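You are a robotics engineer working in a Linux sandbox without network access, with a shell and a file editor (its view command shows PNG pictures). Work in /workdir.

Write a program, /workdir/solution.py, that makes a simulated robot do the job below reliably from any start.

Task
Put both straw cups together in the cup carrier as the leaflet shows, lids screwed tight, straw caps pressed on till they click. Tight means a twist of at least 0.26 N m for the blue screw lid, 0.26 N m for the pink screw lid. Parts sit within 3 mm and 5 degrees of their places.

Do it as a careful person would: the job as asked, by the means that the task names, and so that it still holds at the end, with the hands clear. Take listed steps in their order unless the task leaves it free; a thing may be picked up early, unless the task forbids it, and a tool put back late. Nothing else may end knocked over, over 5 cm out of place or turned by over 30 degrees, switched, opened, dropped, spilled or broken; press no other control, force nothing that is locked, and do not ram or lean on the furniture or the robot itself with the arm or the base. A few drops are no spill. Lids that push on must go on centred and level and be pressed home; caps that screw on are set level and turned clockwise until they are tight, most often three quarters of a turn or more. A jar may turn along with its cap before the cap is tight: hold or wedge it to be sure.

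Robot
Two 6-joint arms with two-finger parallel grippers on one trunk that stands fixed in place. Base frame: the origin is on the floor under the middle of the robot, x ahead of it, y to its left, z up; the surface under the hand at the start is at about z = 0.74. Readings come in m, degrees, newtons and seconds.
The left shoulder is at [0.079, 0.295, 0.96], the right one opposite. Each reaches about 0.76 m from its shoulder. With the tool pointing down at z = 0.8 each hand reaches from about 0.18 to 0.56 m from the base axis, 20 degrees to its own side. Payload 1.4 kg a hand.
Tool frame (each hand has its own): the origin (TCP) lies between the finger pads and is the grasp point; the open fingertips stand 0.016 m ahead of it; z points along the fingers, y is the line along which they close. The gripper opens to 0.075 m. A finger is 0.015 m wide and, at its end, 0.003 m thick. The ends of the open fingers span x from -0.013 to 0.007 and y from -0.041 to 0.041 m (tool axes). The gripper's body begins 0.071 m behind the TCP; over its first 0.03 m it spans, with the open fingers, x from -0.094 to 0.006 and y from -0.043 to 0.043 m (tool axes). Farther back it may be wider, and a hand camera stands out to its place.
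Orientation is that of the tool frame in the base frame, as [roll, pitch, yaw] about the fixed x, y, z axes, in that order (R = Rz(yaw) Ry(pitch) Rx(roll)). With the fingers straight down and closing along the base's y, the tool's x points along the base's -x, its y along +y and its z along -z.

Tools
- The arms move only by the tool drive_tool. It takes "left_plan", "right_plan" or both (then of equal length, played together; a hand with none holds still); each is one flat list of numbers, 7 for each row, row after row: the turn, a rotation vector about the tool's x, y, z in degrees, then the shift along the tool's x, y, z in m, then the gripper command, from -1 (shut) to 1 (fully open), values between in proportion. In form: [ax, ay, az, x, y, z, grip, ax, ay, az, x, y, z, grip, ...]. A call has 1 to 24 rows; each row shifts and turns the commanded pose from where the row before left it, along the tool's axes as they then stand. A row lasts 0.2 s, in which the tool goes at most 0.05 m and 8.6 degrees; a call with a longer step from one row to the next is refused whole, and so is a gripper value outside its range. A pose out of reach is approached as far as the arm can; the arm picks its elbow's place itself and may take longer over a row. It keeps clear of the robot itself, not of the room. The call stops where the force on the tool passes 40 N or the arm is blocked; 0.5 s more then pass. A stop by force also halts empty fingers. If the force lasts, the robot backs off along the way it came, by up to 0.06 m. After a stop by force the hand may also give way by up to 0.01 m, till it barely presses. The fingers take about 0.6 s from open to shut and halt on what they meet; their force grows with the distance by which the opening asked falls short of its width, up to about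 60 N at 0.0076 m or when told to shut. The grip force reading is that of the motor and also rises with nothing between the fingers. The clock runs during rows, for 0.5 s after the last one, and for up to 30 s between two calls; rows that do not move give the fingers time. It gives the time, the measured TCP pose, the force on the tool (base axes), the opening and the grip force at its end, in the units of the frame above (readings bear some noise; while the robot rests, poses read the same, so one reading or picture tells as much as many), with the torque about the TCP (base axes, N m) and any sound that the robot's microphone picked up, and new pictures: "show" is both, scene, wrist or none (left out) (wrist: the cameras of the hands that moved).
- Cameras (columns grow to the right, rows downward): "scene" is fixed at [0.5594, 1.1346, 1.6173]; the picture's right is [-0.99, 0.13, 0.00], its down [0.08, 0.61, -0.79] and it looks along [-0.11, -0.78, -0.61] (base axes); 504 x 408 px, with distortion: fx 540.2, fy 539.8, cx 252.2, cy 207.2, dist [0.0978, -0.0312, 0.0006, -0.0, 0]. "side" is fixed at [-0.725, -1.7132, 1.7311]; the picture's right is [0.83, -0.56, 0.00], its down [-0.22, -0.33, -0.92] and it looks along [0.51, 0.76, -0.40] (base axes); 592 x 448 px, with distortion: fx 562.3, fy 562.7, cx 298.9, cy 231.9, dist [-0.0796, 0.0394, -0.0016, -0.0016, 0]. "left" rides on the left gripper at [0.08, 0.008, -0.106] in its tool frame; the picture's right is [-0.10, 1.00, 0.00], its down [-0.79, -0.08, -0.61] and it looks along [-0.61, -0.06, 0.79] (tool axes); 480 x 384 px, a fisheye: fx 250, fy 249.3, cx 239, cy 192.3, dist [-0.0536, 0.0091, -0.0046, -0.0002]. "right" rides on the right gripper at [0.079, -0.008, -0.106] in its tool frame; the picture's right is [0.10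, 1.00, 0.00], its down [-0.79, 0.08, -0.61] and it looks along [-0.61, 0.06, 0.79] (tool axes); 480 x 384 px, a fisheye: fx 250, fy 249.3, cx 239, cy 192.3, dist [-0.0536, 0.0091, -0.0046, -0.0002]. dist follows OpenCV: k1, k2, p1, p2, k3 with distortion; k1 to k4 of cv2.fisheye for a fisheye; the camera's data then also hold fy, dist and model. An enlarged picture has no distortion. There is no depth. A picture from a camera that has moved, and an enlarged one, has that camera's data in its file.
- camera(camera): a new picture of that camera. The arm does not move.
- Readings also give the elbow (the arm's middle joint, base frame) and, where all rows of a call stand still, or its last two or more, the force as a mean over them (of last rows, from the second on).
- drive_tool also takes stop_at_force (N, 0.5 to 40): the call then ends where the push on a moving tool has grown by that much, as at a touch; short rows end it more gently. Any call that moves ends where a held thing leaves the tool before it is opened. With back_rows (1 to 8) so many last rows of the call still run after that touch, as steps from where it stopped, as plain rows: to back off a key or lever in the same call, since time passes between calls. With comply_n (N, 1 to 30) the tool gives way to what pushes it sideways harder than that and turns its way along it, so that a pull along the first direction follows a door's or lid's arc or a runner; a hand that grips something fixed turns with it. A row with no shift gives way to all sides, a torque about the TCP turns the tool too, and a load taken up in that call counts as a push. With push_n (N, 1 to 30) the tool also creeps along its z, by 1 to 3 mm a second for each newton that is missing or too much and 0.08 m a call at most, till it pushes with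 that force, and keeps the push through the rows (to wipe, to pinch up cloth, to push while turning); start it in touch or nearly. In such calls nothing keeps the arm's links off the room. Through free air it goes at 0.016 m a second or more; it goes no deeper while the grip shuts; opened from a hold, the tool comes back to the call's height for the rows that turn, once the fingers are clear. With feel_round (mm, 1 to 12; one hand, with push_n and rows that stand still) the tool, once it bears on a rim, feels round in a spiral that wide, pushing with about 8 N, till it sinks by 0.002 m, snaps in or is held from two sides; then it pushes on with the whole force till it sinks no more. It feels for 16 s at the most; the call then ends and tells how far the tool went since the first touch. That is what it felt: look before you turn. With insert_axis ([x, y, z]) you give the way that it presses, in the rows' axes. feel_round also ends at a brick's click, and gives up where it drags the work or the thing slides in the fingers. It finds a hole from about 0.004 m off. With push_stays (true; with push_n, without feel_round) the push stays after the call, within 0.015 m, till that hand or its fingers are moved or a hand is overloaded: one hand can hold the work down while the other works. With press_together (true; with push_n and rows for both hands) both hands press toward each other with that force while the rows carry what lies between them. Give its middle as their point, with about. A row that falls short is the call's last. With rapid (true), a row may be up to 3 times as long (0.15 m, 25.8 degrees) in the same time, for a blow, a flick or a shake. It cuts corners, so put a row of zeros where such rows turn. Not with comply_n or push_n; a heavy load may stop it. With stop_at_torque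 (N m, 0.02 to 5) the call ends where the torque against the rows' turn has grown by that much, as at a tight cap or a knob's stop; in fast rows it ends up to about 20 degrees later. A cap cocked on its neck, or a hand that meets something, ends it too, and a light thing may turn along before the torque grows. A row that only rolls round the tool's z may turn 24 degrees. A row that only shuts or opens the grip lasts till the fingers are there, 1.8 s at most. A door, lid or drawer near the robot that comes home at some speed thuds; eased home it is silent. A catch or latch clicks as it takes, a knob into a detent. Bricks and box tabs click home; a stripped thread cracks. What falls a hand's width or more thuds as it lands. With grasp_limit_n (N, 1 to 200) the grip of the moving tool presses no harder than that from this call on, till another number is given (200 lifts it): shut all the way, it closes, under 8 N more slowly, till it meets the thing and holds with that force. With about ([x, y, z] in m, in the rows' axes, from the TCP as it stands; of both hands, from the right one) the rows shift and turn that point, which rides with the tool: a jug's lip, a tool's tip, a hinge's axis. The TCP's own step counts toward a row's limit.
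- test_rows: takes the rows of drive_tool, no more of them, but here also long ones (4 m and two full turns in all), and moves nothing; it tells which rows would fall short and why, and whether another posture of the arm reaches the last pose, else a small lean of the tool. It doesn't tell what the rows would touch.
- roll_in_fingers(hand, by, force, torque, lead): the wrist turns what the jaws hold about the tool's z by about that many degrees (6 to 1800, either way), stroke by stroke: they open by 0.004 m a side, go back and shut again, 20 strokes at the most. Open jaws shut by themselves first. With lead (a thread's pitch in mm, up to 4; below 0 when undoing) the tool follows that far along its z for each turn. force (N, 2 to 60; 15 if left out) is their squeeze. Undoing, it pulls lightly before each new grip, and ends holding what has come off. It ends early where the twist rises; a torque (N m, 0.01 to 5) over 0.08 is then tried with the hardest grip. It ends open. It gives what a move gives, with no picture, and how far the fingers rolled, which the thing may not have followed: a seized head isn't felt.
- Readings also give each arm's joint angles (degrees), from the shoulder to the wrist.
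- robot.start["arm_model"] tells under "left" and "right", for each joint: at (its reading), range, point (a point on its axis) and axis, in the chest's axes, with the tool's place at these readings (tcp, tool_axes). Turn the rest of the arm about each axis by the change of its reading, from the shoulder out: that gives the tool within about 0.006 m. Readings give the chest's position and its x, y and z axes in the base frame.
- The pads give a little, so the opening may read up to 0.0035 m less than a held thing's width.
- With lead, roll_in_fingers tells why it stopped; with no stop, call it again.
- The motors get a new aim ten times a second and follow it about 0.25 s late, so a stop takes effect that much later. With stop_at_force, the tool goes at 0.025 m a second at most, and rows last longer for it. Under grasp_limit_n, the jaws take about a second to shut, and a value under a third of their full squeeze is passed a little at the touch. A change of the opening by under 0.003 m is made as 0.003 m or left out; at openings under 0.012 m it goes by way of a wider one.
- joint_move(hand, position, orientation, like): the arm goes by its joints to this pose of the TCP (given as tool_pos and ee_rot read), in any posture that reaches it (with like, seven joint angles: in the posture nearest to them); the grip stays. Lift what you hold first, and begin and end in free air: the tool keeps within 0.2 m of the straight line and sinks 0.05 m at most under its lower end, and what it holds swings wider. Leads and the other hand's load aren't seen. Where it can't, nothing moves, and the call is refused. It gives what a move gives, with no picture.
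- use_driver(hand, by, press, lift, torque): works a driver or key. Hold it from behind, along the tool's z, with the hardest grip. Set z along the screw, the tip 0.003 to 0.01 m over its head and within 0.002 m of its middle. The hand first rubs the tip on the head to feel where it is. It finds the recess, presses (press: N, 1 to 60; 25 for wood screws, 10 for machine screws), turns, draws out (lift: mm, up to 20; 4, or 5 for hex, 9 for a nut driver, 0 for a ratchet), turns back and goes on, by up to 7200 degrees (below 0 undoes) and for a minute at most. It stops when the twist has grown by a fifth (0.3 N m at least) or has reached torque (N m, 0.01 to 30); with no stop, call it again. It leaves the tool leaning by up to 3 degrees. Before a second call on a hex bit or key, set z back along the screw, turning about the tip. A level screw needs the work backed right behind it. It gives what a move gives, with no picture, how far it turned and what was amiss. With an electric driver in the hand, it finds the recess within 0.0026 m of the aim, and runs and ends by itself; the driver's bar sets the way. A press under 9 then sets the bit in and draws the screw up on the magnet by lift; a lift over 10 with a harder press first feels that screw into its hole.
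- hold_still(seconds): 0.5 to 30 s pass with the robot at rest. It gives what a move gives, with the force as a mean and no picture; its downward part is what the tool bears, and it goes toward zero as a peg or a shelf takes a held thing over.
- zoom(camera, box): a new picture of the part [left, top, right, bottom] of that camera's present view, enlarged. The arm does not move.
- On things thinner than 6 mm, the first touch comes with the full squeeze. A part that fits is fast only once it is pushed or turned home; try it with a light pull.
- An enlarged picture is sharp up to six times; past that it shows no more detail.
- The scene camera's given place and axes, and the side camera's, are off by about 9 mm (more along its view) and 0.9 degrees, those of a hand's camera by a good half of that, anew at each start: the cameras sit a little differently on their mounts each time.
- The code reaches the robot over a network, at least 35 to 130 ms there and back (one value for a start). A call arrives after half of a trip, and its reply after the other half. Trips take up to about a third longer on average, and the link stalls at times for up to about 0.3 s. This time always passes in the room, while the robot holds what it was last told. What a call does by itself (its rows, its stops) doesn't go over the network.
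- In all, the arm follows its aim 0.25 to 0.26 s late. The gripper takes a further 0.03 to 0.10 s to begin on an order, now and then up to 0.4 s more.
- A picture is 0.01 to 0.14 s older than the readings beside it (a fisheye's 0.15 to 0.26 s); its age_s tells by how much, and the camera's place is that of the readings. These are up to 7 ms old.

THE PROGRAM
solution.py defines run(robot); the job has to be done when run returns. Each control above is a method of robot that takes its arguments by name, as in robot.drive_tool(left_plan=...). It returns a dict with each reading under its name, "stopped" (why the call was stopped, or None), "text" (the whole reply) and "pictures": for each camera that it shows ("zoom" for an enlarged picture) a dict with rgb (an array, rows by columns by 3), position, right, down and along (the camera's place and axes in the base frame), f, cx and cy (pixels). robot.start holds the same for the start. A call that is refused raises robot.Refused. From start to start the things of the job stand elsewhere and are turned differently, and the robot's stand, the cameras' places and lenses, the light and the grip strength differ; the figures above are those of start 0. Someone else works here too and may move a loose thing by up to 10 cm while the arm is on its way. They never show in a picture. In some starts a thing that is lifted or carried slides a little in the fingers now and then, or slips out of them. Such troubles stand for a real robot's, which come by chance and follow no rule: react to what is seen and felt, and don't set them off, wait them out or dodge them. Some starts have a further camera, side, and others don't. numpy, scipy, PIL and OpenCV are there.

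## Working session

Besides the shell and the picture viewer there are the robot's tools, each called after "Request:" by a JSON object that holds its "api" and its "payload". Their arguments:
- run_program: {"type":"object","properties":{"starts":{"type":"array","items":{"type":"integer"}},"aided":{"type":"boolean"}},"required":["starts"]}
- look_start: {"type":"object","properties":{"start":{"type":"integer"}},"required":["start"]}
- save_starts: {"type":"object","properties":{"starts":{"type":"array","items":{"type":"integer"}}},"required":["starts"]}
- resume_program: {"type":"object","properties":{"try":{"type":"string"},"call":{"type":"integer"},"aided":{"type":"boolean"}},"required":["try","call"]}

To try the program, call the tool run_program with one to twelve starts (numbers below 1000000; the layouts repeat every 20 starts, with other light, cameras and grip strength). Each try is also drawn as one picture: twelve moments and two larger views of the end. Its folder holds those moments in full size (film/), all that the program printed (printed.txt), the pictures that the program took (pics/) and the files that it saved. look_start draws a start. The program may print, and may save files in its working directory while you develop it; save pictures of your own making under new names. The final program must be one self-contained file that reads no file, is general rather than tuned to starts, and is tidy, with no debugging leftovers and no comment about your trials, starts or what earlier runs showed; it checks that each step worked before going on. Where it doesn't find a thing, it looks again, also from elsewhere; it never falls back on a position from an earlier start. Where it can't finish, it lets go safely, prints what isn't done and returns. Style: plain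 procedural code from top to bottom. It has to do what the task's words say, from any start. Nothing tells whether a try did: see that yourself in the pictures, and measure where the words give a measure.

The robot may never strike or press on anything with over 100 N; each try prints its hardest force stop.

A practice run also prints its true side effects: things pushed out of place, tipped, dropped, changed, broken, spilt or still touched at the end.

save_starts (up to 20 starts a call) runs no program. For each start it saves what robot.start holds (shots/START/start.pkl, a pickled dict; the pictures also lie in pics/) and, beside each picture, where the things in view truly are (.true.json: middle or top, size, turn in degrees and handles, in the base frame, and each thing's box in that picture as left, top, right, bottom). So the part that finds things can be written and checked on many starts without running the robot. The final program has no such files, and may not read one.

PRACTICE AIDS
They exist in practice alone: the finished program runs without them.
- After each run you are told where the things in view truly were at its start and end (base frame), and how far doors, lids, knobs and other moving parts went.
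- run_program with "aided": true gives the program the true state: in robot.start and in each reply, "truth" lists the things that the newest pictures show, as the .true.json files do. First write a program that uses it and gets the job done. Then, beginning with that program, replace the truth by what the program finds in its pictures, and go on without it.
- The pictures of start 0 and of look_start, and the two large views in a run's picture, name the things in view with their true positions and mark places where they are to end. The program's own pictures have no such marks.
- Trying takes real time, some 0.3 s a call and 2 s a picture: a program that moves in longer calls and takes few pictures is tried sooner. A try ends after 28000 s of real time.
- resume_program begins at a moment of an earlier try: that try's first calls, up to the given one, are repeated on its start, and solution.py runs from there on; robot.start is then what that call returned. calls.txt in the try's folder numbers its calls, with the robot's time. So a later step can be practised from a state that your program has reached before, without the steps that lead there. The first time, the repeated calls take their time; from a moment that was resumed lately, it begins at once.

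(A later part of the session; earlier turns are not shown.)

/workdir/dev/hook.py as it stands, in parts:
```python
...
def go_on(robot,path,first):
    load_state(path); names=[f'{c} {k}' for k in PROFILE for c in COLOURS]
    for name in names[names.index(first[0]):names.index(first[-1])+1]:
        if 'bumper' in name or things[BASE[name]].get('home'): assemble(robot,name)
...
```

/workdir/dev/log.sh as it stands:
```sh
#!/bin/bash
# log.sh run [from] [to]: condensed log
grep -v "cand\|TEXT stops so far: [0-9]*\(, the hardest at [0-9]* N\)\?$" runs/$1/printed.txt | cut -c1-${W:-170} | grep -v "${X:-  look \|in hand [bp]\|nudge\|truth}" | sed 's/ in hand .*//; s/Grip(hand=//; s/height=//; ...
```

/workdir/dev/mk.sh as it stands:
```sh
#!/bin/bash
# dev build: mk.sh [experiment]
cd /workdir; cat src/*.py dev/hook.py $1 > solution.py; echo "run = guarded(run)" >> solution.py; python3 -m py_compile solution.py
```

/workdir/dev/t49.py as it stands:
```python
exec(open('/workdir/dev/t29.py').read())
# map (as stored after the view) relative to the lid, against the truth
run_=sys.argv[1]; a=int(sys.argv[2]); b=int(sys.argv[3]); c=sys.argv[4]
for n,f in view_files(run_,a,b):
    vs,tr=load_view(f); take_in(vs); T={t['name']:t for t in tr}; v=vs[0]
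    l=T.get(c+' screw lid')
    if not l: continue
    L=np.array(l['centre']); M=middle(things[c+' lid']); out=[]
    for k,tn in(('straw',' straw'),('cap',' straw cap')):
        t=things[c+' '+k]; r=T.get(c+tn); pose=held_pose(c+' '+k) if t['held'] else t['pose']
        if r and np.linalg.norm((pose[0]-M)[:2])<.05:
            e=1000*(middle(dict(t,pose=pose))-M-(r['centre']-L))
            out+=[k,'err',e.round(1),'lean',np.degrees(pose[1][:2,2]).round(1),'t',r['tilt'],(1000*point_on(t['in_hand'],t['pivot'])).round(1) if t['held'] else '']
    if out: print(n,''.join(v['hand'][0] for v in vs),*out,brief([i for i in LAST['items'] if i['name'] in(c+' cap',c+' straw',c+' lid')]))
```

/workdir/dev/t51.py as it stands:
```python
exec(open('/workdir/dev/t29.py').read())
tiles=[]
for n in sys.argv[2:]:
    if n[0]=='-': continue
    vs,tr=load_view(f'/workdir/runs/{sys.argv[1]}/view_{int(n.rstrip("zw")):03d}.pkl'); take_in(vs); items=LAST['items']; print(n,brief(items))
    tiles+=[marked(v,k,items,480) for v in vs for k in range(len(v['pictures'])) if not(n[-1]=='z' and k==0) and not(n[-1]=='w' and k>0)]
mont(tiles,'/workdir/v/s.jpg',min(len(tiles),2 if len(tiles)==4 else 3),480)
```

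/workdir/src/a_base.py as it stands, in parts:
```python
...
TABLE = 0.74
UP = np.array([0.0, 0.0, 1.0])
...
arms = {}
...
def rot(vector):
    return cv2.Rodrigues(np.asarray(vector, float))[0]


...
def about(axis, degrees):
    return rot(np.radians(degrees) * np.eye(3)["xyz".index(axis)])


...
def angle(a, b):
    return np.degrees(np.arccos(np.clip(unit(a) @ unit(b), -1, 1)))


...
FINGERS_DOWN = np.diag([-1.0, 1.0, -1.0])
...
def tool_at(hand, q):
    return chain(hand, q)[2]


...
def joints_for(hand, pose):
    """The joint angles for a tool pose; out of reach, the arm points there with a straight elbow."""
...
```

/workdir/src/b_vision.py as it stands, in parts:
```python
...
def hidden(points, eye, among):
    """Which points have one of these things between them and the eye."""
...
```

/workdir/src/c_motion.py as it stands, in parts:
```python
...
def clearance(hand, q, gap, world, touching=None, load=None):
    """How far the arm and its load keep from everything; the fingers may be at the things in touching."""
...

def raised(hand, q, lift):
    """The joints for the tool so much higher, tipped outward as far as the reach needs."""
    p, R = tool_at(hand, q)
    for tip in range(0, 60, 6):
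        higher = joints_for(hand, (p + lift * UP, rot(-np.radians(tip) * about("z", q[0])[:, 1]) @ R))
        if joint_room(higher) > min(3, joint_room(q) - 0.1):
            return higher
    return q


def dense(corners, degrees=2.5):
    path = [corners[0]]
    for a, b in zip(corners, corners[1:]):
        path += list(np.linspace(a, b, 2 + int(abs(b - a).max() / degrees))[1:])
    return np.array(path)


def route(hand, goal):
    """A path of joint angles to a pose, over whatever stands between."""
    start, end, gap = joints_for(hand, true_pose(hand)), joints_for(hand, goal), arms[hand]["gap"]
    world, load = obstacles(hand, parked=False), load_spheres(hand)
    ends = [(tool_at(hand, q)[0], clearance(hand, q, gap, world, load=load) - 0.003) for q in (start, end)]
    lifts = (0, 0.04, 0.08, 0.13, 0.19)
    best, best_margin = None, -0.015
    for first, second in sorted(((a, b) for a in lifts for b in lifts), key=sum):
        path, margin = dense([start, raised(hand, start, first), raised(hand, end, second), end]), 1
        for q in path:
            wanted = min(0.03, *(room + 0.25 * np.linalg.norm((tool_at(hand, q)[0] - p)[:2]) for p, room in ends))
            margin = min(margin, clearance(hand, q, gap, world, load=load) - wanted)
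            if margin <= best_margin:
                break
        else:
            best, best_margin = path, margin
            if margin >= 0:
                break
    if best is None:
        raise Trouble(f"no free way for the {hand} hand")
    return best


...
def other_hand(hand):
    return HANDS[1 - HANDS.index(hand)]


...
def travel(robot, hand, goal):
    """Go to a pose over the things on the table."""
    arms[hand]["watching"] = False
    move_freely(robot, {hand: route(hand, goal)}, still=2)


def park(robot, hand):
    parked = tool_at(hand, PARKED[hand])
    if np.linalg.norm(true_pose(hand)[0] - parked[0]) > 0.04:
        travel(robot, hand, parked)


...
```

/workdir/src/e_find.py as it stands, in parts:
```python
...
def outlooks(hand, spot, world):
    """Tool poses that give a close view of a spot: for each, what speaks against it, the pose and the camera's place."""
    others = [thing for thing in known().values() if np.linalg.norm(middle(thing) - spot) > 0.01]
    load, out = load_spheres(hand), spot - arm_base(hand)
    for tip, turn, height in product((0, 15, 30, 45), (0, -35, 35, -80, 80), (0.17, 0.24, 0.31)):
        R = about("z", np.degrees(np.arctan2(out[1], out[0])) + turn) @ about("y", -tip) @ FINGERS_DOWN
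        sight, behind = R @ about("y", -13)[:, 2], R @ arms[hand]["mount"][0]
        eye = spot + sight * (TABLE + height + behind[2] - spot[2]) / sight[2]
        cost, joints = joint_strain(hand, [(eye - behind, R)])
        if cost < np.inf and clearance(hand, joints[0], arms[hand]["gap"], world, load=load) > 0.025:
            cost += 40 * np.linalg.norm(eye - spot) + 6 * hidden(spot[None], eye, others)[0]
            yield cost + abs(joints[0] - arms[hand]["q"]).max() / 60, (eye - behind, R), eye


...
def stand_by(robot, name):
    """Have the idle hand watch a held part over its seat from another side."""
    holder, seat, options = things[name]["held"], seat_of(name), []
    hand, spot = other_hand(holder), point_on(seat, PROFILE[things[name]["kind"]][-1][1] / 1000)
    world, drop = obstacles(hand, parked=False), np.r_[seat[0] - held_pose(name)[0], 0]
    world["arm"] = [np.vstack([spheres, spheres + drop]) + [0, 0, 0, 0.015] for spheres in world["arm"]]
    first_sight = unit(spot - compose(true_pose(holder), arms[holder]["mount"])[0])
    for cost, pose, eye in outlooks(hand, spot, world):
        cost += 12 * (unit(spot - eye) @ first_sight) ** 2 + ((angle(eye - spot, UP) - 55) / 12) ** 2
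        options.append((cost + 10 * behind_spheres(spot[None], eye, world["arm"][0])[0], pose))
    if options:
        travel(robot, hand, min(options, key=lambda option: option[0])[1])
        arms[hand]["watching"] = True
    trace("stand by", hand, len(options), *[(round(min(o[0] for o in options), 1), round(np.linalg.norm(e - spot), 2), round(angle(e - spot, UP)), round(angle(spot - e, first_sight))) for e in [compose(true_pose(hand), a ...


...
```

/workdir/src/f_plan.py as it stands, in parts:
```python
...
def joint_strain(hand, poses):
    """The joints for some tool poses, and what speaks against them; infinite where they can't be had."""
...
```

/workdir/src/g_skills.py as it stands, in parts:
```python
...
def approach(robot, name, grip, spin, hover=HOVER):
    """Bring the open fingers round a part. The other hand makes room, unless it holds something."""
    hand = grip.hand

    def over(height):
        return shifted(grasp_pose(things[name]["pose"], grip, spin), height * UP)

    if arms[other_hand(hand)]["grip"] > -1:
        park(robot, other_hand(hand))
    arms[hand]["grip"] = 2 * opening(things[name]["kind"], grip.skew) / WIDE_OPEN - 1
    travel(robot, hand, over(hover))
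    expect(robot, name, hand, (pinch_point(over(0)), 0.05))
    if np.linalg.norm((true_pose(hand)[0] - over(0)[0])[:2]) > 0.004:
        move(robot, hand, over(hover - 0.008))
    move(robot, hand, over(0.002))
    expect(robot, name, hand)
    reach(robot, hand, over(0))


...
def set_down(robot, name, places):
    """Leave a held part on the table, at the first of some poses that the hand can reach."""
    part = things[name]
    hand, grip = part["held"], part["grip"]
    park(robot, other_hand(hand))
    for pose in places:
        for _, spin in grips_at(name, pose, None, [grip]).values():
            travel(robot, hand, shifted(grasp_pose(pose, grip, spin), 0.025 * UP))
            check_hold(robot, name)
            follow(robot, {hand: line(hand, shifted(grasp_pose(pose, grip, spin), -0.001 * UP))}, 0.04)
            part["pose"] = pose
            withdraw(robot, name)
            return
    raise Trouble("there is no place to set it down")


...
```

```bash
cd /workdir; python3 - <<'E'
def sub(path, old, new):
    s=open(path).read(); assert old in s,(path,old); open(path,'w').write(s.replace(old,new))
sub('src/e_find.py','''    for tip, turn, height in product((0, 15, 30, 45), (0, -35, 35, -80, 80), (0.17, 0.24, 0.31)):
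        R = about("z", np.degrees(np.arctan2(out[1], out[0])) + turn) @ about("y", -tip) @ FINGERS_DOWN
        sight, behind = R @ about("y", -13)[:, 2], R @ arms[hand]["mount"][0]
        eye = spot + sight * (TABLE + height + behind[2] - spot[2]) / sight[2]
        cost, joints = joint_strain(hand, [(eye - behind, R)])
        if cost < np.inf and clearance(hand, joints[0], arms[hand]["gap"], world, load=load) > 0.025:
            cost += 40 * np.linalg.norm(eye - spot) + 6 * hidden(spot[None], eye, others)[0]
            yield cost + abs(joints[0] - arms[hand]["q"]).max() / 60, (eye - behind, R), eye
''','''    for tip, turn, distance in product((0, 15, 30, 42, 55), (0, -20, 20, -40, 40, -80, 80), (0.19, 0.23, 0.28, 0.34, 0.41)):
        R = about("z", np.degrees(np.arctan2(out[1], out[0])) + turn) @ about("y", -tip) @ FINGERS_DOWN
        eye = spot - distance * R @ about("y", -13)[:, 2]
        pose = eye - R @ arms[hand]["mount"][0], R
        cost, (q,) = joint_strain(hand, [pose])
        if cost < np.inf and pose[0][2] > TABLE + 0.16 and clearance(hand, q, arms[hand]["gap"], world, load=load) > 0.025:
            yield cost + 40 * distance + 6 * hidden(spot[None], eye, others)[0] + abs(q - arms[hand]["q"]).max() / 60, pose, eye
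''')
sub('src/e_find.py','((angle(eye - spot, UP) - 55) / 12) ** 2','((angle(eye - spot, UP) - 58) / 12) ** 2')
sub('src/c_motion.py','''    """Go to a pose over the things on the table."""
    arms[hand]["watching"] = False
''','''    """Go to a pose over the things on the table; a hand that is watching makes room first."""
    arms[hand]["watching"] = False
    if arms[other_hand(hand)]["watching"]:
        park(robot, other_hand(hand))
''')
sub('src/g_skills.py','''    park(robot, other_hand(hand))
    for pose in places:
''','''    for pose in places:
''')
sub('src/c_motion.py','''def raised(hand, q, lift):
    """The joints for the tool so much higher, tipped outward as far as the reach needs."""
    p, R = tool_at(hand, q)
    for tip in range(0, 60, 6):
        higher = joints_for(hand, (p + lift * UP, rot(''','''def raised(hand, q, lift, back=0):
    """The joints for the tool so much higher and drawn back, tipped outward as far as the reach needs."""
    p, R = tool_at(hand, q)
    for tip in range(0, 60, 6):
        higher = joints_for(hand, (p + lift * UP - back * R[:, 2], rot(''')
sub('src/c_motion.py','''    lifts = (0, 0.04, 0.08, 0.13, 0.19)
    best, best_margin = None, -0.015
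    for first, second in sorted(((a, b) for a in lifts for b in lifts), key=sum):
        path, margin = dense([start, raised(hand, start, first), raised(hand, end, second), end]), 1
''','''    detours = [(lift, 0) for lift in (0, 0.04, 0.08, 0.13, 0.19)] + [(0, 0.09), (0.05, 0.09)]
    best, best_margin = None, -0.015
    for first, second in sorted(product(detours, detours), key=np.sum):
        path, margin = dense([start, raised(hand, start, *first), raised(hand, end, *second), end]), 1
''')
open('dev/mockall.sh','w').write('''#!/bin/bash
cd /workdir; export OMP_NUM_THREADS=1 OPENBLAS_NUM_THREADS=1
one(){ echo "L$1 $(python3 dev/mock.py $1 2>&1 | grep -v " True " | sed 's/ *stand by//' | uniq | tr '\\n' ' ' | cut -c1-330)"; }
export -f one; echo ${@:-$(seq 0 19)} | tr ' ' '\\n' | xargs -P2 -I{} bash -c 'one {}'
''')
E
chmod +x dev/mockall.sh; time dev/mockall.sh
```

```text
L1  right 22 (13.4, 0.28, 55, 95)  left 20 (13.4, 0.28, 68, 85)  right 48 (10.1, 0.19, 68, 81)  right 21 (13.6, 0.28, 68, 92)  left 43 (10.1, 0.19, 68, 80)  right 22 (13.4, 0.28, 55, 75) Both cups are together. 
L0  right 17 (13.7, 0.28, 68, 80)  left 23 (13.6, 0.28, 55, 97)  right 20 (13.3, 0.28, 68, 93)  left 21 (13.6, 0.28, 55, 75)  right 37 (10.0, 0.19, 68, 80)  left 21 (13.7, 0.28, 68, 84) Both cups are together. 
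L2  left 22 (13.7, 0.28, 68, 85)  left 16 (13.9, 0.28, 68, 79)  right 19 (13.2, 0.28, 68, 95)  left 24 (13.6, 0.28, 55, 75)  left 38 (9.4, 0.19, 55, 81)  left 18 (13.4, 0.28, 55, 76) Both cups are together. 
L3 blue lid: there is no room for both hands blue lid False 234s 124 108  right 16 (14.0, 0.28, 68, 76)  right 12 (14.7, 0.28, 68, 72)  right 15 (13.4, 0.28, 68, 92)  right 16 (13.6, 0.28, 68, 82)  left 29 (11.7, 0.23, 43, 92)  right 12 (14.3, 0.28, 68, 74) Not done: blue lid 
L4  left 19 (14.0, 0.28, 68, 79)  left 20 (14.0, 0.28, 68, 81)  right 22 (13.6, 0.28, 55, 106)  left 22 (13.7, 0.28, 68, 85)  left 40 (14.8, 0.28, 55, 104)  left 23 (13.7, 0.28, 68, 90) Both cups are together. 
L5  left 19 (14.1, 0.28, 68, 77)  left 16 (14.4, 0.28, 68, 83)  right 20 (13.3, 0.28, 68, 93)  left 21 (13.7, 0.28, 68, 82)  left 31 (10.7, 0.19, 68, 76)  left 17 (14.3, 0.28, 68, 87) Both cups are together. 
L6  left 21 (13.9, 0.28, 68, 82)  left 21 (13.9, 0.28, 68, 86)  right 3 (18.4, 0.28, 68, 59)  left 23 (13.6, 0.28, 55, 76)  left 43 (10.3, 0.19, 68, 81)  left 23 (13.8, 0.28, 68, 92) Both cups are together. 
L7  right 19 (13.6, 0.28, 68, 86)  left 21 (13.8, 0.28, 68, 83)  right 4 (21.5, 0.34, 68, 56)  left 21 (13.6, 0.28, 68, 92)  right 18 (13.2, 0.28, 68, 93)  left 24 (13.6, 0.28, 55, 76) Both cups are together. 
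L8  right 17 (13.7, 0.28, 68, 92)  right 20 (13.5, 0.28, 68, 89)  right 25 (13.6, 0.28, 55, 105)  left 20 (13.7, 0.28, 68, 82)  left 26 (13.3, 0.28, 68, 87)  right 20 (13.5, 0.28, 68, 90) Both cups are together. 
L9  left 23 (13.4, 0.28, 55, 90)  left 19 (13.8, 0.28, 68, 80)  left 2 (26.7, 0.41, 68, 57)  left 23 (13.7, 0.28, 68, 87)  left 24 (13.3, 0.28, 68, 91)  left 19 (13.7, 0.28, 68, 81) Both cups are together. 
L10  right 16 (14.3, 0.28, 68, 86)  left 18 (13.6, 0.28, 68, 82)  right 18 (13.2, 0.28, 55, 98)  right 17 (14.2, 0.28, 68, 88)  left 20 (13.4, 0.28, 68, 96)  right 21 (13.6, 0.28, 55, 74) Both cups are together. 
L11  left 21 (13.2, 0.23, 68, 107)  left 17 (14.1, 0.28, 68, 89)  right 29 (12.9, 0.28, 55, 98)  right 21 (13.0, 0.28, 55, 81)  left 45 (9.7, 0.19, 68, 88)  right 19 (13.2, 0.28, 55, 76) Both cups are together. 
L12  left 20 (14.0, 0.28, 68, 80)  left 19 (14.5, 0.28, 68, 75)  right 3 (18.4, 0.28, 68, 59)  left 23 (13.5, 0.28, 55, 77)  right 10 (13.5, 0.28, 68, 78)  left 21 (14.0, 0.28, 68, 80) Both cups are together. 
L13  right 17 (13.4, 0.28, 68, 87)  left 16 (14.3, 0.28, 68, 85)  right 21 (13.5, 0.28, 68, 80)  left 23 (13.7, 0.28, 55, 74)  left 15 (13.8, 0.28, 68, 81)  left 17 (14.2, 0.28, 68, 87) Both cups are together. 
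L14  left 19 (14.0, 0.28, 68, 78)  left 16 (14.4, 0.28, 68, 84)  right 24 (12.9, 0.28, 55, 100)  left 21 (13.6, 0.28, 55, 74)  left 31 (14.1, 0.23, 68, 116)  left 17 (14.3, 0.28, 68, 88) Both cups are together. 
L15  right 20 (13.8, 0.28, 68, 81)  right 21 (13.7, 0.28, 68, 87)  right 23 (13.2, 0.28, 55, 101)  right 23 (13.7, 0.28, 55, 74)  left 22 (12.6, 0.28, 55, 98)  right 21 (13.5, 0.28, 55, 77) Both cups are together. 
L16  left 21 (13.5, 0.28, 68, 83)  left 19 (14.0, 0.28, 68, 78)  left 27 (12.8, 0.28, 55, 99)  right 22 (13.5, 0.28, 55, 74)  left 39 (10.1, 0.19, 68, 81)  left 21 (13.7, 0.28, 68, 82) Both cups are together. 
L17  left 20 (13.6, 0.28, 68, 88)  left 20 (14.0, 0.28, 68, 78)  right 27 (13.5, 0.28, 68, 96)  right 22 (13.6, 0.28, 68, 90)  right 42 (10.1, 0.19, 68, 80)  left 22 (13.8, 0.28, 68, 81) Both cups are together. 
L18  left 19 (13.6, 0.28, 68, 81)  left 19 (14.0, 0.28, 68, 77)  right 43 (10.1, 0.19, 68, 80)  right 21 (13.7, 0.28, 55, 74)  left 2 (33.0, 0.41, 68, 54)  left 21 (13.5, 0.28, 55, 75) Both cups are together. 
L19  left 21 (13.5, 0.28, 68, 83)  left 19 (14.0, 0.28, 68, 78)  right 23 (12.8, 0.28, 55, 95)  right 22 (13.5, 0.28, 55, 74)  left 39 (10.1, 0.19, 68, 81)  left 21 (13.7, 0.28, 68, 82) Both cups are together. 
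real	4m29.409s
user	8m35.309s
sys	0m2.470s
```

```bash
cd /workdir; ls runs/021_start53/state_* | tr '\n' ' '; sed -n 452,457p runs/021_start53/calls.txt | cut -c1-150; cat > dev/e14.py <<'E'
def run(robot):
    go_on(robot,'/workdir/runs/021_start53/state_454.pkl',['blue straw','pink cap'])
E
dev/mk.sh dev/e14.py
export OMP_NUM_THREADS=1 OPENBLAS_NUM_THREADS=1; python3 dev/t49.py 021_start53 454 560 blue | cut -c1-230
```

```text
runs/021_start53/state_102.pkl runs/021_start53/state_15.pkl runs/021_start53/state_164.pkl runs/021_start53/state_201.pkl runs/021_start53/state_238.pkl runs/021_start53/state_273.pkl runs/021_start53/state_307.pkl runs/021_start53/state_341.pkl runs/021_start53/state_371.pkl runs/021_start53/state_398.pkl runs/021_start53/state_429.pkl runs/021_start53/state_454.pkl runs/021_start53/state_501.pkl runs/021_start53/state_54.pkl runs/021_start53/state_542.pkl runs/021_start53/state_566.pkl runs/021_start53/state_834.pkl runs/021_start53/state_873.pkl runs/021_start53/state_918.pkl runs/021_start53/state_963.pkl 452 572.4 s drive_tool
453 573.9 s drive_tool
454 576.0 s drive_tool
455 581.1 s drive_tool
456 585.6 s drive_tool
457 585.7 s camera
469 l straw err [ 1.5 -1.1 -0.7] lean [-0.9  1.2] t 2 [1.4 0.4 8.2] bstraw:104/120
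474 l straw err [ 1.4 -1.  -1.3] lean [ 0.5 -0.3] t 3 [0.8 0.3 8.7] bstraw:61/67 blid:32/37
479 l straw err [ 0.5 -0.3  0.5] lean [0.2 0.3] t 2 [0.8 0.3 8.7] bstraw:61/69 blid:22/27
483 l straw err [ 1.  -1.1 -0.3] lean [-0.1  0.6] t 2 [0.8 0.3 8.7] bstraw:61/69 blid:22/24
487 l straw err [ 1.3 -0.5 -0.5] lean [0.3 0.9] t 2 [0.8 0.3 8.7] bstraw:63/69 blid:22/24
492 l straw err [-0.   1.3  0.6] lean [ 1.3 -0.5] t 4 [1.  0.3 8.9] bstraw:98/118 blid:73/118
496 l straw err [-0.7  1.4  0.5] lean [ 0.1 -0.3] t 2 [1.  0.3 8.9] bstraw:100/116 blid:70/126
501 l straw err [-2.5  3.1  2. ] lean [-0.2 -0.3] t 4  blid:73/75 bstraw:111/144
505 r straw err [ 0.  0. -0.] lean [0. 0.] t 4  
507 r straw err [ 0.  0. -0.] lean [0. 0.] t 4  
515 r straw err [ 0.  0. -0.] lean [0. 0.] t 4  
518 r straw err [ 0.6 -0.8 -0. ] lean [ 0. -0.] t 4  bcap:34/34
525 r straw err [ 0.8 -0.9 -0. ] lean [ 0.1 -0. ] t 4  bcap:32/34 bstraw:23/24
529 r straw err [ 0.7 -0.4 -0. ] lean [ 0. -0.] t 4  bcap:34/34
533 r straw err [ 1.2 -1.2 -0. ] lean [ 0.1 -0. ] t 4  bcap:33/34 bstraw:26/27
537 r straw err [ 1.5 -1.2 -0. ] lean [ 0.1 -0. ] t 4  bcap:34/34 bstraw:36/38
542 r straw err [ 1.6 -1.6 -0. ] lean [ 0.1 -0. ] t 4  bcap:30/31 blid:42/43 bstraw:39/53
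545 r straw err [ 1.4 -1.8  0. ] lean [ 0.  -0.1] t 4  blid:29/31 bstraw:58/102
549 l straw err [ 1.1 -0.4 -0. ] lean [ 0. -0.] t 4  bcap:75/84 blid:39/46
552 l straw err [-0. -0. -0.] lean [0. 0.] t 4  bcap:40/40 blid:19/24
559 l straw err [ 1.  -0.3 -0. ] lean [ 0. -0.] t 4  bcap:29/30 blid:45/48
```

Request:
{"api": "resume_program", "payload": {"try": "021_start53", "call": 454, "aided": true}}

```text
start 53: the program ran to its end; ended at 935 s after 384 calls; force stops 0; side effects: none; picture: runs/022_start53/film.png
truly, at the start (base frame, m): cup carrier middle [0.448, -0.098, 0.748], turned -41.0 degrees; blue bumper middle [0.582, 0.268, 0.756], turned -3.0 degrees; blue cup middle [0.686, 0.111, 0.787], turned 25.0 degrees; fruit basket middle [0.316, 0.049, 0.779], turned -77.0 degrees; blue straw middle [0.652, 0.017, 0.81], turned -25.0 degrees; pink bumper middle [0.421, -0.267, 0.756], turned 88.0 degrees; pink cup middle [0.513, -0.35, 0.787], turned -69.0 degrees; fruit basket middle [0.611, -0.309, 0.779], turned -38.0 degrees; pink straw middle [0.627, -0.037, 0.81], turned -25.0 degrees; blue screw lid middle [0.395, 0.225, 0.755], turned -172.0 degrees; blue straw cap middle [0.533, 0.039, 0.749], turned -148.0 degrees; pink screw lid middle [0.538, -0.536, 0.755], turned -172.0 degrees; pink straw cap middle [0.548, -0.421, 0.749], turned 47.0 degrees
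truly, at the end (base frame, m): cup carrier middle [0.447, -0.1, 0.748], turned -42.0 degrees; blue bumper middle [0.409, -0.063, 0.761], turned -55.0 degrees; blue cup middle [0.409, -0.062, 0.796], turned -159.0 degrees; fruit basket middle [0.487, -0.131, 0.812], turned 112.0 degrees; blue straw middle [0.409, -0.062, 0.842], turned -37.0 degrees; pink bumper middle [0.487, -0.131, 0.761], turned 44.0 degrees; pink cup middle [0.487, -0.13, 0.796], turned -179.0 degrees; fruit basket middle [0.408, -0.061, 0.812], turned -141.0 degrees; pink straw middle [0.487, -0.131, 0.842], turned -29.0 degrees; blue screw lid middle [0.409, -0.062, 0.846], turned -64.0 degrees; blue straw cap middle [0.409, -0.062, 0.903], turned 135.0 degrees; pink screw lid middle [0.487, -0.13, 0.846], turned 11.0 degrees; pink straw cap middle [0.487, -0.131, 0.903], turned -156.0 degrees; straw stand middle [0.639, -0.01, 0.76], turned -114.0 degrees; leaflet middle [0.834, -0.094, 0.873], turned -90.0 degrees
 yaw -19 t8 | pink straw cap [0.482, -0.127] z0.89 yaw -156 t8
[812 914s]    nudge [ 0.27 -1.44  6.45] [0.   0.   0.   0.   0.47 0.33]
[813 916s]    nudge [ 0.6  -0.01  6.63] [0.   0.   0.   0.12 0.08 0.  ]
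[814 916s]    nudge [0.88 0.13 7.59] [0.   0.   0.25 0.   0.07 0.  ]
[819 918s]   look r innov [ 0.3  0.3  0.3 -0.   1.8  0.1] carrier:239/1.0 stand:97/0.9 bbumper:59/0.3 pbumper:55/0.4 bcup:15/0.5 blid:79/1.0 plid:134/0.8 pstraw:20/0.6 bcap:30/1.0 pcap:22/0.9 
[819 918s]   look l innov [ 0.1 -0.1  0.1 -0.2 -0.9 -0.8] carrier:28/0.8 stand:72/1.0 pbumper:10/0.4 pcup:26/0.7 blid:56/1.0 plid:170/0.9 bstraw:15/0.9 pstraw:66/0.6 bcap:64/1.0 pcap:37/0.8 
[819 918s] align pink cap [-3.06  0.95  2.52] 1.6 in hand [-0.4   0.51  9.74]
        truth pink screw lid [0.487, -0.131] z0.831 yaw 11 t0 | pink straw [0.488, -0.131] z0.777 yaw -27 t3 | pink straw cap [0.485, -0.129] z0.895 yaw -156 t1
[819 918s]    nudge [-3.06  0.95  2.52] [-0.27  0.   -0.72  0.    0.    0.  ]
[820 920s]    nudge [ 0.97 -0.09  5.23] [0.   0.   0.   0.18 0.14 0.  ]
[821 921s]    nudge [1.   0.13 4.93] [0.   0.   0.   0.21 0.09 0.  ]
[826 922s]   look r innov [-0.   0.1 -0.  -0.3  0.1 -0.9] carrier:237/1.0 stand:95/0.9 bbumper:59/0.3 pbumper:55/0.4 bcup:15/0.5 blid:80/1.0 plid:136/0.8 pstraw:20/0.5 bcap:30/1.0 pcap:20/0.9 
[826 922s]   look l innov [-0.   0.   0.2 -0.1 -0.5  0.3] carrier:28/0.7 stand:71/1.0 pcup:27/0.7 blid:57/1.0 plid:170/0.9 bstraw:15/0.8 pstraw:65/0.8 bcap:65/0.9 pcap:36/0.6 
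[826 922s] align pink cap [-0.34  0.35  2.06] 1.3 in hand [-0.56  0.58  9.88]
        truth pink screw lid [0.488, -0.131] z0.831 yaw 11 t0 | pink straw [0.488, -0.131] z0.777 yaw -29 t1 | pink straw cap [0.488, -0.13] z0.895 yaw -156 t1
[829 926s]    press 12 [ 1.2  0.7 10.6]
[830 928s]    press 20 [ 0.5 -0.8 15.3]
[831 930s]    TEXT heard: snap
[831 930s]    press 28 [-2.7 -1.7 20.7]
[838 935s]   look r innov [ 0.   0.1 -0.1  0.5 -1.4  0.5] carrier:240/1.0 stand:95/0.8 bbumper:59/0.2 pbumper:56/0.3 bcup:12/0.5 blid:78/0.9 plid:137/0.8 bcap:30/1.0 pcap:53/0.9 
[838 935s]   look l innov [ 0.1  0.  -0.  -0.3 -0.2  0.2] carrier:30/0.7 stand:71/1.0 pcup:20/0.8 blid:56/1.0 plid:150/0.9 bstraw:14/0.9 pstraw:44/0.8 bcap:55/0.9 pcap:76/0.9 
[838 935s] STATE pink cap False
        truth pink straw cap [0.487, -0.131] z0.891 yaw -156 t0
[838 935s] settled? pink cap [ 0.04 -0.21 -0.05] 0.0 0.6
[838 935s] STATE pink cap True
        truth pink straw cap [0.487, -0.131] z0.891 yaw -156 t0
[838 935s] real 4160
```

```bash
cd /workdir; X="  look \|nudge" W=200 dev/log.sh 022_start53 | sed 's/ yaw -\?[0-9]*//g; s/ screw//; s/straw cap/cap/; s/  truth//; s/blue /b/g; s/pink /p/g' | cut -c1-150
```

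```text
[454 0s] plan bstraw 3.3 'left', 0.1262, tilt=55) -30 None
[468 596s]   
[470 605s] stand by right 20 (13.1, 0.28, 56, 93)
[475 605s]   
[475 605s] align bstraw [-6.99  4.34 16.28] 0.9
       bcup [0.409, -0.063] z0.749 t0 | blid [0.409, -0.063] z0.831 t0 | bstraw [0.404, -0.061] z0.878 t1
[481 609s] align bstraw [-1.05 -0.55  3.08] 0.5
       bcup [0.409, -0.063] z0.749 t0 | blid [0.409, -0.063] z0.831 t0 | bstraw [0.408, -0.064] z0.865 t0
[487 613s] align bstraw [ 0.94 -0.51  3.53] 0.3
       bcup [0.409, -0.063] z0.749 t0 | blid [0.409, -0.063] z0.831 t0 | bstraw [0.41, -0.063] z0.865 t0
[492 616s] align bstraw [0.49 0.21 2.1 ] 0.6
       bcup [0.409, -0.063] z0.749 t0 | blid [0.409, -0.063] z0.831 t0 | bstraw [0.409, -0.063] z0.864 t0
[499 618s] entering bstraw [-0.18  0.66 -7.92] [-1.6  0.9 -0.2]
       bcup [0.408, -0.062] z0.749 t1 | blid [0.408, -0.061] z0.831 t1 | bstraw [0.408, -0.062] z0.855 t1
[506 620s] entering bstraw [  0.21   0.69 -12.26] [ 2.2 -2.4  1.2]
       bcup [0.409, -0.062] z0.749 t0 | blid [0.409, -0.062] z0.831 t0 | bstraw [0.408, -0.061] z0.85 t0
[513 624s] entering bstraw [  0.5    1.05 -72.2 ] [-0.6  0.1  1.7]
       bcup [0.409, -0.062] z0.749 t0 | blid [0.409, -0.062] z0.831 t0 | bstraw [0.409, -0.062] z0.79 t0
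[514 627s] down bstraw [ 0.34 -0.6   0.49] [ 0.3 -1.2  1.7]
[520 630s] STATE bstraw False
       bstraw [0.409, -0.063] z0.777 t0
[520 630s] settled? bstraw [ 0.24 -0.91 -0.02] 1.4 1.4
[520 630s] STATE bstraw True
       bstraw [0.409, -0.063] z0.777 t0
[520 630s] plan pstraw 3.0 'right', 0.1262, tilt=45) 15 None
[536 656s]   
[538 664s] stand by left 16 (14.2, 0.28, 69, 86)
[544 664s]   
[544 664s] align pstraw [-5.87 -0.89 18.73] 3.2
       pcup [0.487, -0.131] z0.749 t0 | plid [0.487, -0.131] z0.831 t0 | pstraw [0.488, -0.129] z0.878 t4
[550 668s] align pstraw [ 0.21 -0.33  2.97] 0.2
       pcup [0.487, -0.131] z0.749 t0 | plid [0.487, -0.131] z0.831 t0 | pstraw [0.488, -0.13] z0.863 t1
[557 670s] entering pstraw [ -0.71  -0.5  -10.55] [-1.2 -0.2 -0.4]
       pcup [0.487, -0.131] z0.749 t0 | plid [0.487, -0.131] z0.831 t0 | pstraw [0.488, -0.13] z0.85 t2
[564 673s] entering pstraw [  0.22   0.09 -15.53] [5.2 1.7 1.5]
       pcup [0.487, -0.131] z0.749 t0 | plid [0.487, -0.131] z0.831 t0 | pstraw [0.487, -0.131] z0.845 t0
[571 676s] entering pstraw [ -0.86   1.11 -76.27] [-1.2 -0.6  2.4]
       pcup [0.487, -0.131] z0.749 t0 | plid [0.487, -0.131] z0.831 t0 | pstraw [0.486, -0.13] z0.785 t1
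[572 679s] down pstraw [ 1.82  1.09 -0.14] [0.3 0.  3.1]
[578 682s] STATE pstraw False
       pstraw [0.486, -0.131] z0.777 t0
[578 682s] settled? pstraw [-0.53  0.67  0.25] 1.0 1.0
[578 682s] STATE pstraw True
       pstraw [0.486, -0.131] z0.777 t0
[582 690s] plan bcap 12.4 'left', 0.011, tilt=-70, skew=90) -180 [0.38 0.12 0.75]
[593 709s]   
[600 717s] STATE bcap False
       bcap [0.396, 0.124] z0.74 t89
[603 720s] plan bcap 2.9 'left', 0.011, tilt=60) 0 None
[616 735s]   
[618 745s] stand by right 24 (12.8, 0.28, 55, 97)
[622 745s]   
[622 745s] align bcap [-3.74  4.79 15.62] 1.9
       blid [0.409, -0.062] z0.831 t0 | bstraw [0.409, -0.063] z0.777 t0 | bcap [0.406, -0.057] z0.922 t2
[629 749s] align bcap [0.44 0.85 4.08] 0.2
       blid [0.409, -0.062] z0.831 t0 | bstraw [0.409, -0.063] z0.777 t0 | bcap [0.41, -0.062] z0.91 t0
[636 753s] align bcap [0.18 0.14 2.54] 1.1
       blid [0.409, -0.062] z0.831 t0 | bstraw [0.409, -0.063] z0.777 t0 | bcap [0.41, -0.063] z0.909 t1
[641 756s] entering bcap [ 0.05  0.78 -5.57] [-1.3  1.5  1.6]
       blid [0.409, -0.062] z0.831 t0 | bstraw [0.409, -0.063] z0.777 t0 | bcap [0.41, -0.063] z0.9 t1
[642 758s] down bcap [ 0.66 -1.22  1.48] [0.4 0.2 1.9]
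[648 761s] STATE bcap False
       bcap [0.409, -0.063] z0.892 t1
[648 761s] settled? bcap [ 0.35 -0.45  1.19] 1.2 1.4
[648 761s] click 'right', 0.013, tilt=10) (0.0016744827168195338, 30)
[659 786s] stand by left 22 (13.6, 0.28, 68, 85)
[663 786s]   
[663 786s] align bcap [ 0.07 -1.65 -0.24] 2.7
       blid [0.409, -0.062] z0.831 t0 | bstraw [0.408, -0.062] z0.777 t1 | bcap [0.409, -0.064] z0.893 t1
[669 789s] align bcap [-0.1   0.07  6.16] 0.5
       blid [0.409, -0.062] z0.831 t0 | bstraw [0.408, -0.062] z0.777 t2 | bcap [0.409, -0.062] z0.898 t2
[671 793s]    TEXT heard: snap
[671 793s]    press 12 [-1.7 -0.9  9.4]
[678 798s] STATE bcap False
       bcap [0.409, -0.062] z0.891 t0
[678 798s] settled? bcap [ 0.08 -0.4   0.04] 0.0 0.2
[678 798s] STATE bcap True
       bcap [0.409, -0.062] z0.891 t0
[682 806s] plan pcap 4.0 'right', 0.011, tilt=55) 0 None
[697 825s]   
[700 837s] stand by left 15 (13.7, 0.28, 68, 81)
[704 837s]   
[704 837s] align pcap [-7.23 -1.05 11.17] 10.1
       plid [0.487, -0.131] z0.831 t0 | pstraw [0.486, -0.131] z0.777 t0 | pcap [0.482, -0.13] z0.918 t0
[713 844s] align pcap [-0.16  3.86  5.71] 0.8
       plid [0.487, -0.131] z0.831 t0 | pstraw [0.486, -0.131] z0.777 t0 | pcap [0.487, -0.126] z0.911 t12
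[720 848s] align pcap [ 0.39 -1.19  3.48] 0.6
       plid [0.487, -0.131] z0.831 t0 | pstraw [0.486, -0.131] z0.777 t0 | pcap [0.487, -0.131] z0.909 t11
[726 851s] align pcap [ 0.1  -0.22  3.55] 0.8
       plid [0.487, -0.131] z0.831 t0 | pstraw [0.486, -0.131] z0.777 t0 | pcap [0.486, -0.13] z0.909 t11
[732 854s] entering pcap [-0.08 -0.15  0.94] [-3.2 -1.4  3.5]
       plid [0.487, -0.131] z0.83 t0 | pstraw [0.488, -0.13] z0.777 t1 | pcap [0.489, -0.129] z0.906 t12
[737 856s]   
[737 856s] align pcap [ 2.04 -0.1  19.02] 3.3
       plid [0.487, -0.131] z0.831 t0 | pstraw [0.486, -0.131] z0.777 t0 | pcap [0.489, -0.129] z0.925 t12
[745 862s] align pcap [ 0.95 -1.72  2.08] 0.5
       plid [0.487, -0.131] z0.831 t0 | pstraw [0.486, -0.131] z0.777 t0 | pcap [0.488, -0.131] z0.908 t8
[752 866s] align pcap [ 0.39 -0.26  2.23] 0.5
       plid [0.487, -0.131] z0.831 t0 | pstraw [0.486, -0.131] z0.777 t0 | pcap [0.487, -0.129] z0.908 t8
[758 869s] entering pcap [1.02 0.12 0.63] [-2.4 -1.3  0.9]
       plid [0.488, -0.13] z0.831 t0 | pstraw [0.488, -0.13] z0.777 t1 | pcap [0.49, -0.127] z0.906 t9
[763 871s]   
[763 871s] align pcap [ 3.1   1.47 17.5 ] 2.3
       plid [0.487, -0.131] z0.831 t0 | pstraw [0.487, -0.131] z0.777 t0 | pcap [0.49, -0.127] z0.923 t9
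[771 877s] align pcap [-0.32  0.67  0.7 ] 0.8
       plid [0.487, -0.131] z0.831 t0 | pstraw [0.487, -0.131] z0.777 t0 | pcap [0.485, -0.128] z0.907 t7
[777 880s] align pcap [ 0.08 -0.97  5.5 ] 0.8
       plid [0.487, -0.131] z0.831 t0 | pstraw [0.487, -0.131] z0.777 t0 | pcap [0.486, -0.13] z0.912 t7
[784 884s] align pcap [0.28 0.27 7.76] 1.6
       plid [0.487, -0.131] z0.831 t0 | pstraw [0.487, -0.131] z0.777 t0 | pcap [0.487, -0.128] z0.914 t7
[790 887s] entering pcap [-0.02 -2.58 -6.3 ] [-2.5 -1.7  0.6]
       plid [0.487, -0.131] z0.831 t0 | pstraw [0.487, -0.131] z0.777 t3 | pcap [0.485, -0.129] z0.9 t5
[791 889s] down pcap [0.92 1.28 2.68] [-0.5 -0.7  2.4]
[797 892s] STATE pcap False
       pcap [0.482, -0.126] z0.89 t8
[797 892s] settled? pcap [ 0.14 -0.3   1.21] 5.1 4.4
[797 892s] click 'right', 0.013, tilt=5) (0.9903318838979027, 75)
[807 912s] stand by left 11 (15.7, 0.34, 68, 88)
[811 912s]   
[811 912s] align pcap [-3.7   3.1  -1.91] 8.4
       plid [0.488, -0.131] z0.831 t0 | pstraw [0.489, -0.132] z0.776 t8 | pcap [0.482, -0.127] z0.89 t8
[819 918s] align pcap [-3.06  0.95  2.52] 1.6
       plid [0.487, -0.131] z0.831 t0 | pstraw [0.488, -0.131] z0.777 t3 | pcap [0.485, -0.129] z0.895 t1
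[826 922s] align pcap [-0.34  0.35  2.06] 1.3
       plid [0.488, -0.131] z0.831 t0 | pstraw [0.488, -0.131] z0.777 t1 | pcap [0.488, -0.13] z0.895 t1
[829 926s]    press 12 [ 1.2  0.7 10.6]
[830 928s]    press 20 [ 0.5 -0.8 15.3]
[831 930s]    TEXT heard: snap
[831 930s]    press 28 [-2.7 -1.7 20.7]
[838 935s] STATE pcap False
       pcap [0.487, -0.131] z0.891 t0
[838 935s] settled? pcap [ 0.04 -0.21 -0.05] 0.0 0.6
[838 935s] STATE pcap True
       pcap [0.487, -0.131] z0.891 t0
[838 935s] real 4160
```

View /workdir/runs/022_start53/film.png

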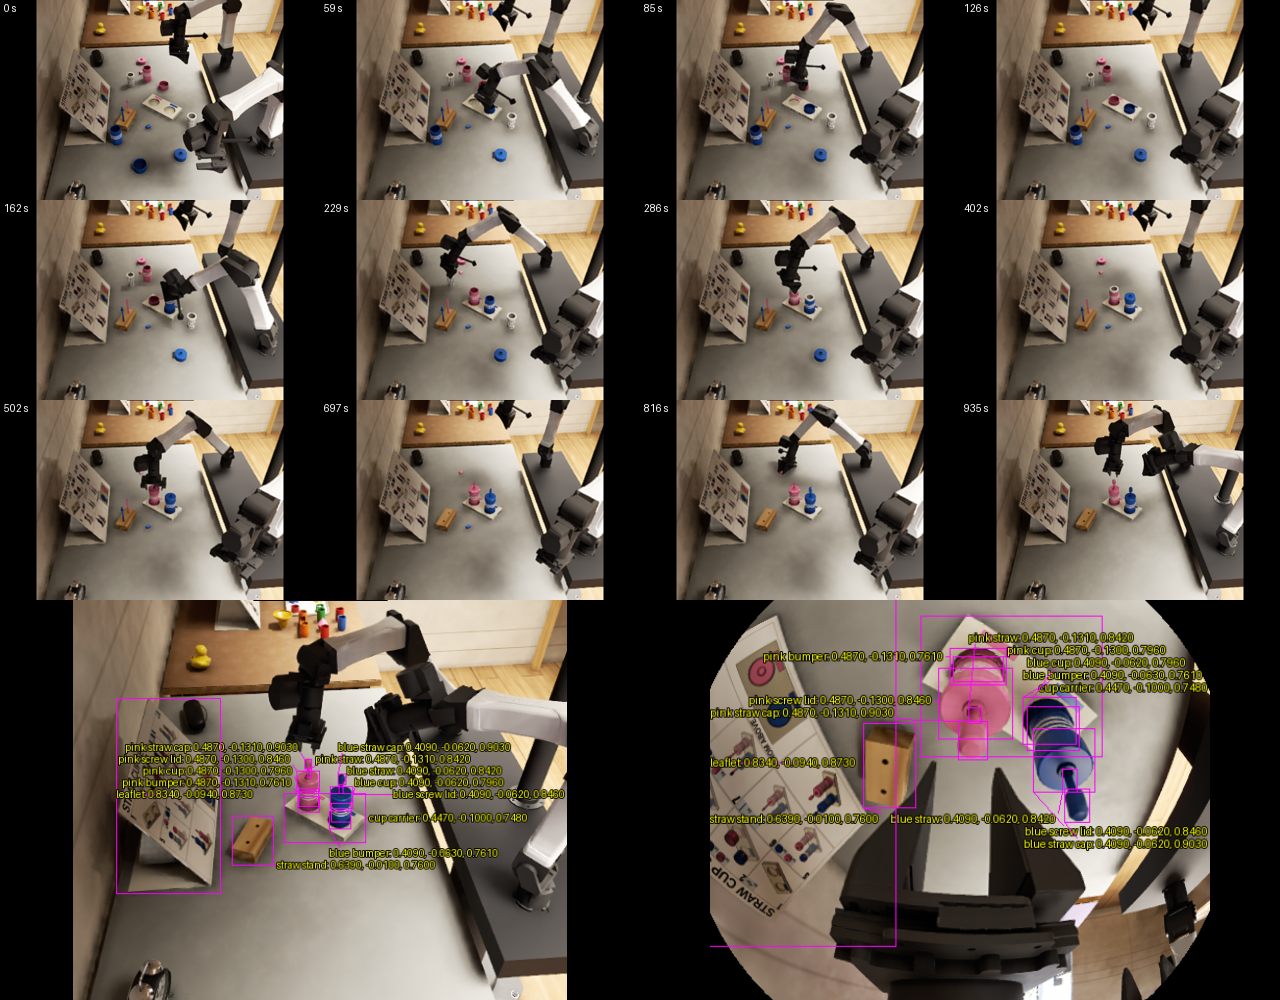

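```bash
cd /workdir; export OMP_NUM_THREADS=1 OPENBLAS_NUM_THREADS=1; python3 dev/t49.py 022_start53 690 800 pink | cut -c1-250 | sed 's/straw err.*cap err/cap err/'; grep -n "in hand pink cap\|in hand blue cap" runs/022_start53/printed.txt; python3 dev/t51.py 022_start53 697z 704z 720z
```

```text
697 r straw err [1.2 0.1 0. ] lean [-0.9 -0.3] t 0  pcap:25/48
704 rl cap err [ 0.3 -1.  -0. ] lean [9.4 3.1] t 0 [-1.6 -0.2  8.5] pcap:19/21,16/28 plid:71/79,139/145 pstraw:65/116,120/149
713 rl cap err [-0.1 -1.2 -0.3] lean [-0.8 -0.5] t 12 [-1.7 -0.3  8.6] pcap:17/23,13/30 plid:70/83,141/145 pstraw:51/100,103/124
720 rl cap err [ 0.2 -1.   0.4] lean [-0.6 -0.2] t 11 [-1.8 -0.3  8.8] pcap:17/22,15/33 plid:69/87,135/142 pstraw:54/98,89/108
726 rl cap err [ 0.6 -0.9  0.5] lean [-0.7 -0.5] t 11 [-1.9 -0.3  8.8] pcap:16/22,14/33 plid:72/87,129/142 pstraw:54/98,88/105
732 rl cap err [-0.7 -1.3 -0.2] lean [-1.2 -0.5] t 12 [-1.9 -0.3  8.8] pcap:12/23,15/31 plid:72/86,138/145 pstraw:60/97,75/87
737 rl cap err [ 0.6 -2.1 -0.9] lean [-2.8 -1.8] t 12 [-1.8 -1.1  9.3] pcap:20/24,17/42 plid:65/67,132/146 pstraw:70/106,128/149
745 rl cap err [-0.1 -1.4  0. ] lean [0.2 0.4] t 8 [-1.7 -1.2  9.1] pcap:17/23,18/30 plid:69/80,133/145 pstraw:47/100,76/91
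752 rl cap err [ 0.3 -1.9  0.2] lean [0.3 0.5] t 8 [-1.7 -1.2  9.1] pcap:16/22,12/29 plid:69/78,133/147 pstraw:47/100,78/96
758 rl cap err [ 0.4 -1.6 -0.5] lean [-0.3  0.2] t 9 [-1.7 -1.2  9.2] pcap:17/19,16/28 plid:74/80,134/145 pstraw:66/84,70/85
763 rl cap err [-0.2 -2.7 -0.5] lean [-1.9 -0.1] t 9 [-1.6 -1.5  9.3] pcap:16/22,12/31 plid:68/70,128/144 pstraw:72/109,130/149
771 rl cap err [ 0.7 -2.5 -0.4] lean [ 0.4 -0.6] t 7 [-1.7 -1.5  9.5] pcap:10/22,15/36 plid:70/79,130/145 pstraw:48/102,74/87
777 rl cap err [ 0.4 -1.9 -0.5] lean [-0.7  0.2] t 7 [-1.5 -1.5  9.3] pcap:18/24,20/35 plid:71/80,130/145 pstraw:67/104,102/130
784 rl cap err [-0.3 -2.9 -0.2] lean [-1.2 -0.6] t 7 [-1.5 -1.6  9.3] pcap:17/26,20/36 plid:80/80,125/145 pstraw:61/104,126/149
790 rl cap err [ 0.2 -2.  -0.4] lean [0.4 0.1] t 5 [-1.7 -1.5  9.3] pcap:14/27,13/30 plid:70/81,128/142 pstraw:46/62,61/78
797 rl cap err [-0.5 -1.3  0.9] lean [-4.2  1.2] t 8  plid:66/75,124/148 pstraw:40/50,36/38 pcap:54/78,71/74
96:[593 709s]    in hand blue cap 1.0 [26] 0 0
114:[616 735s]    in hand blue cap 0.9 [42] 0 0
117:[622 745s]    in hand blue cap 0.69 [36] 0 -25
148:[663 786s]    in hand blue cap 0.91 [22] 0 0
175:[697 825s]    in hand pink cap 0.51 [47] 0 -25
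178:[704 837s]    in hand pink cap 1.0 [20] 0 13
207:[737 856s]    in hand pink cap 0.9 [21] 0 0
230:[763 871s]    in hand pink cap 0.78 [23] 0 0
268:[811 912s]    in hand pink cap 0.83 [18] 0 0
697z pcap:25/48
704z stand:65/71,17/17 pcap:19/21,16/28 pcup:10/12,13/20 blid:54/55,34/38 plid:71/79,139/145 bstraw:18/18,6/6 pstraw:65/116,120/149 bcap:35/37,29/29
720z stand:49/55,16/16 pcap:17/22,15/33 pcup:6/6,14/20 blid:32/41,32/35 plid:69/87,135/142 bstraw:15/17,7/7 pstraw:54/98,89/108 bcap:26/28,30/30
```

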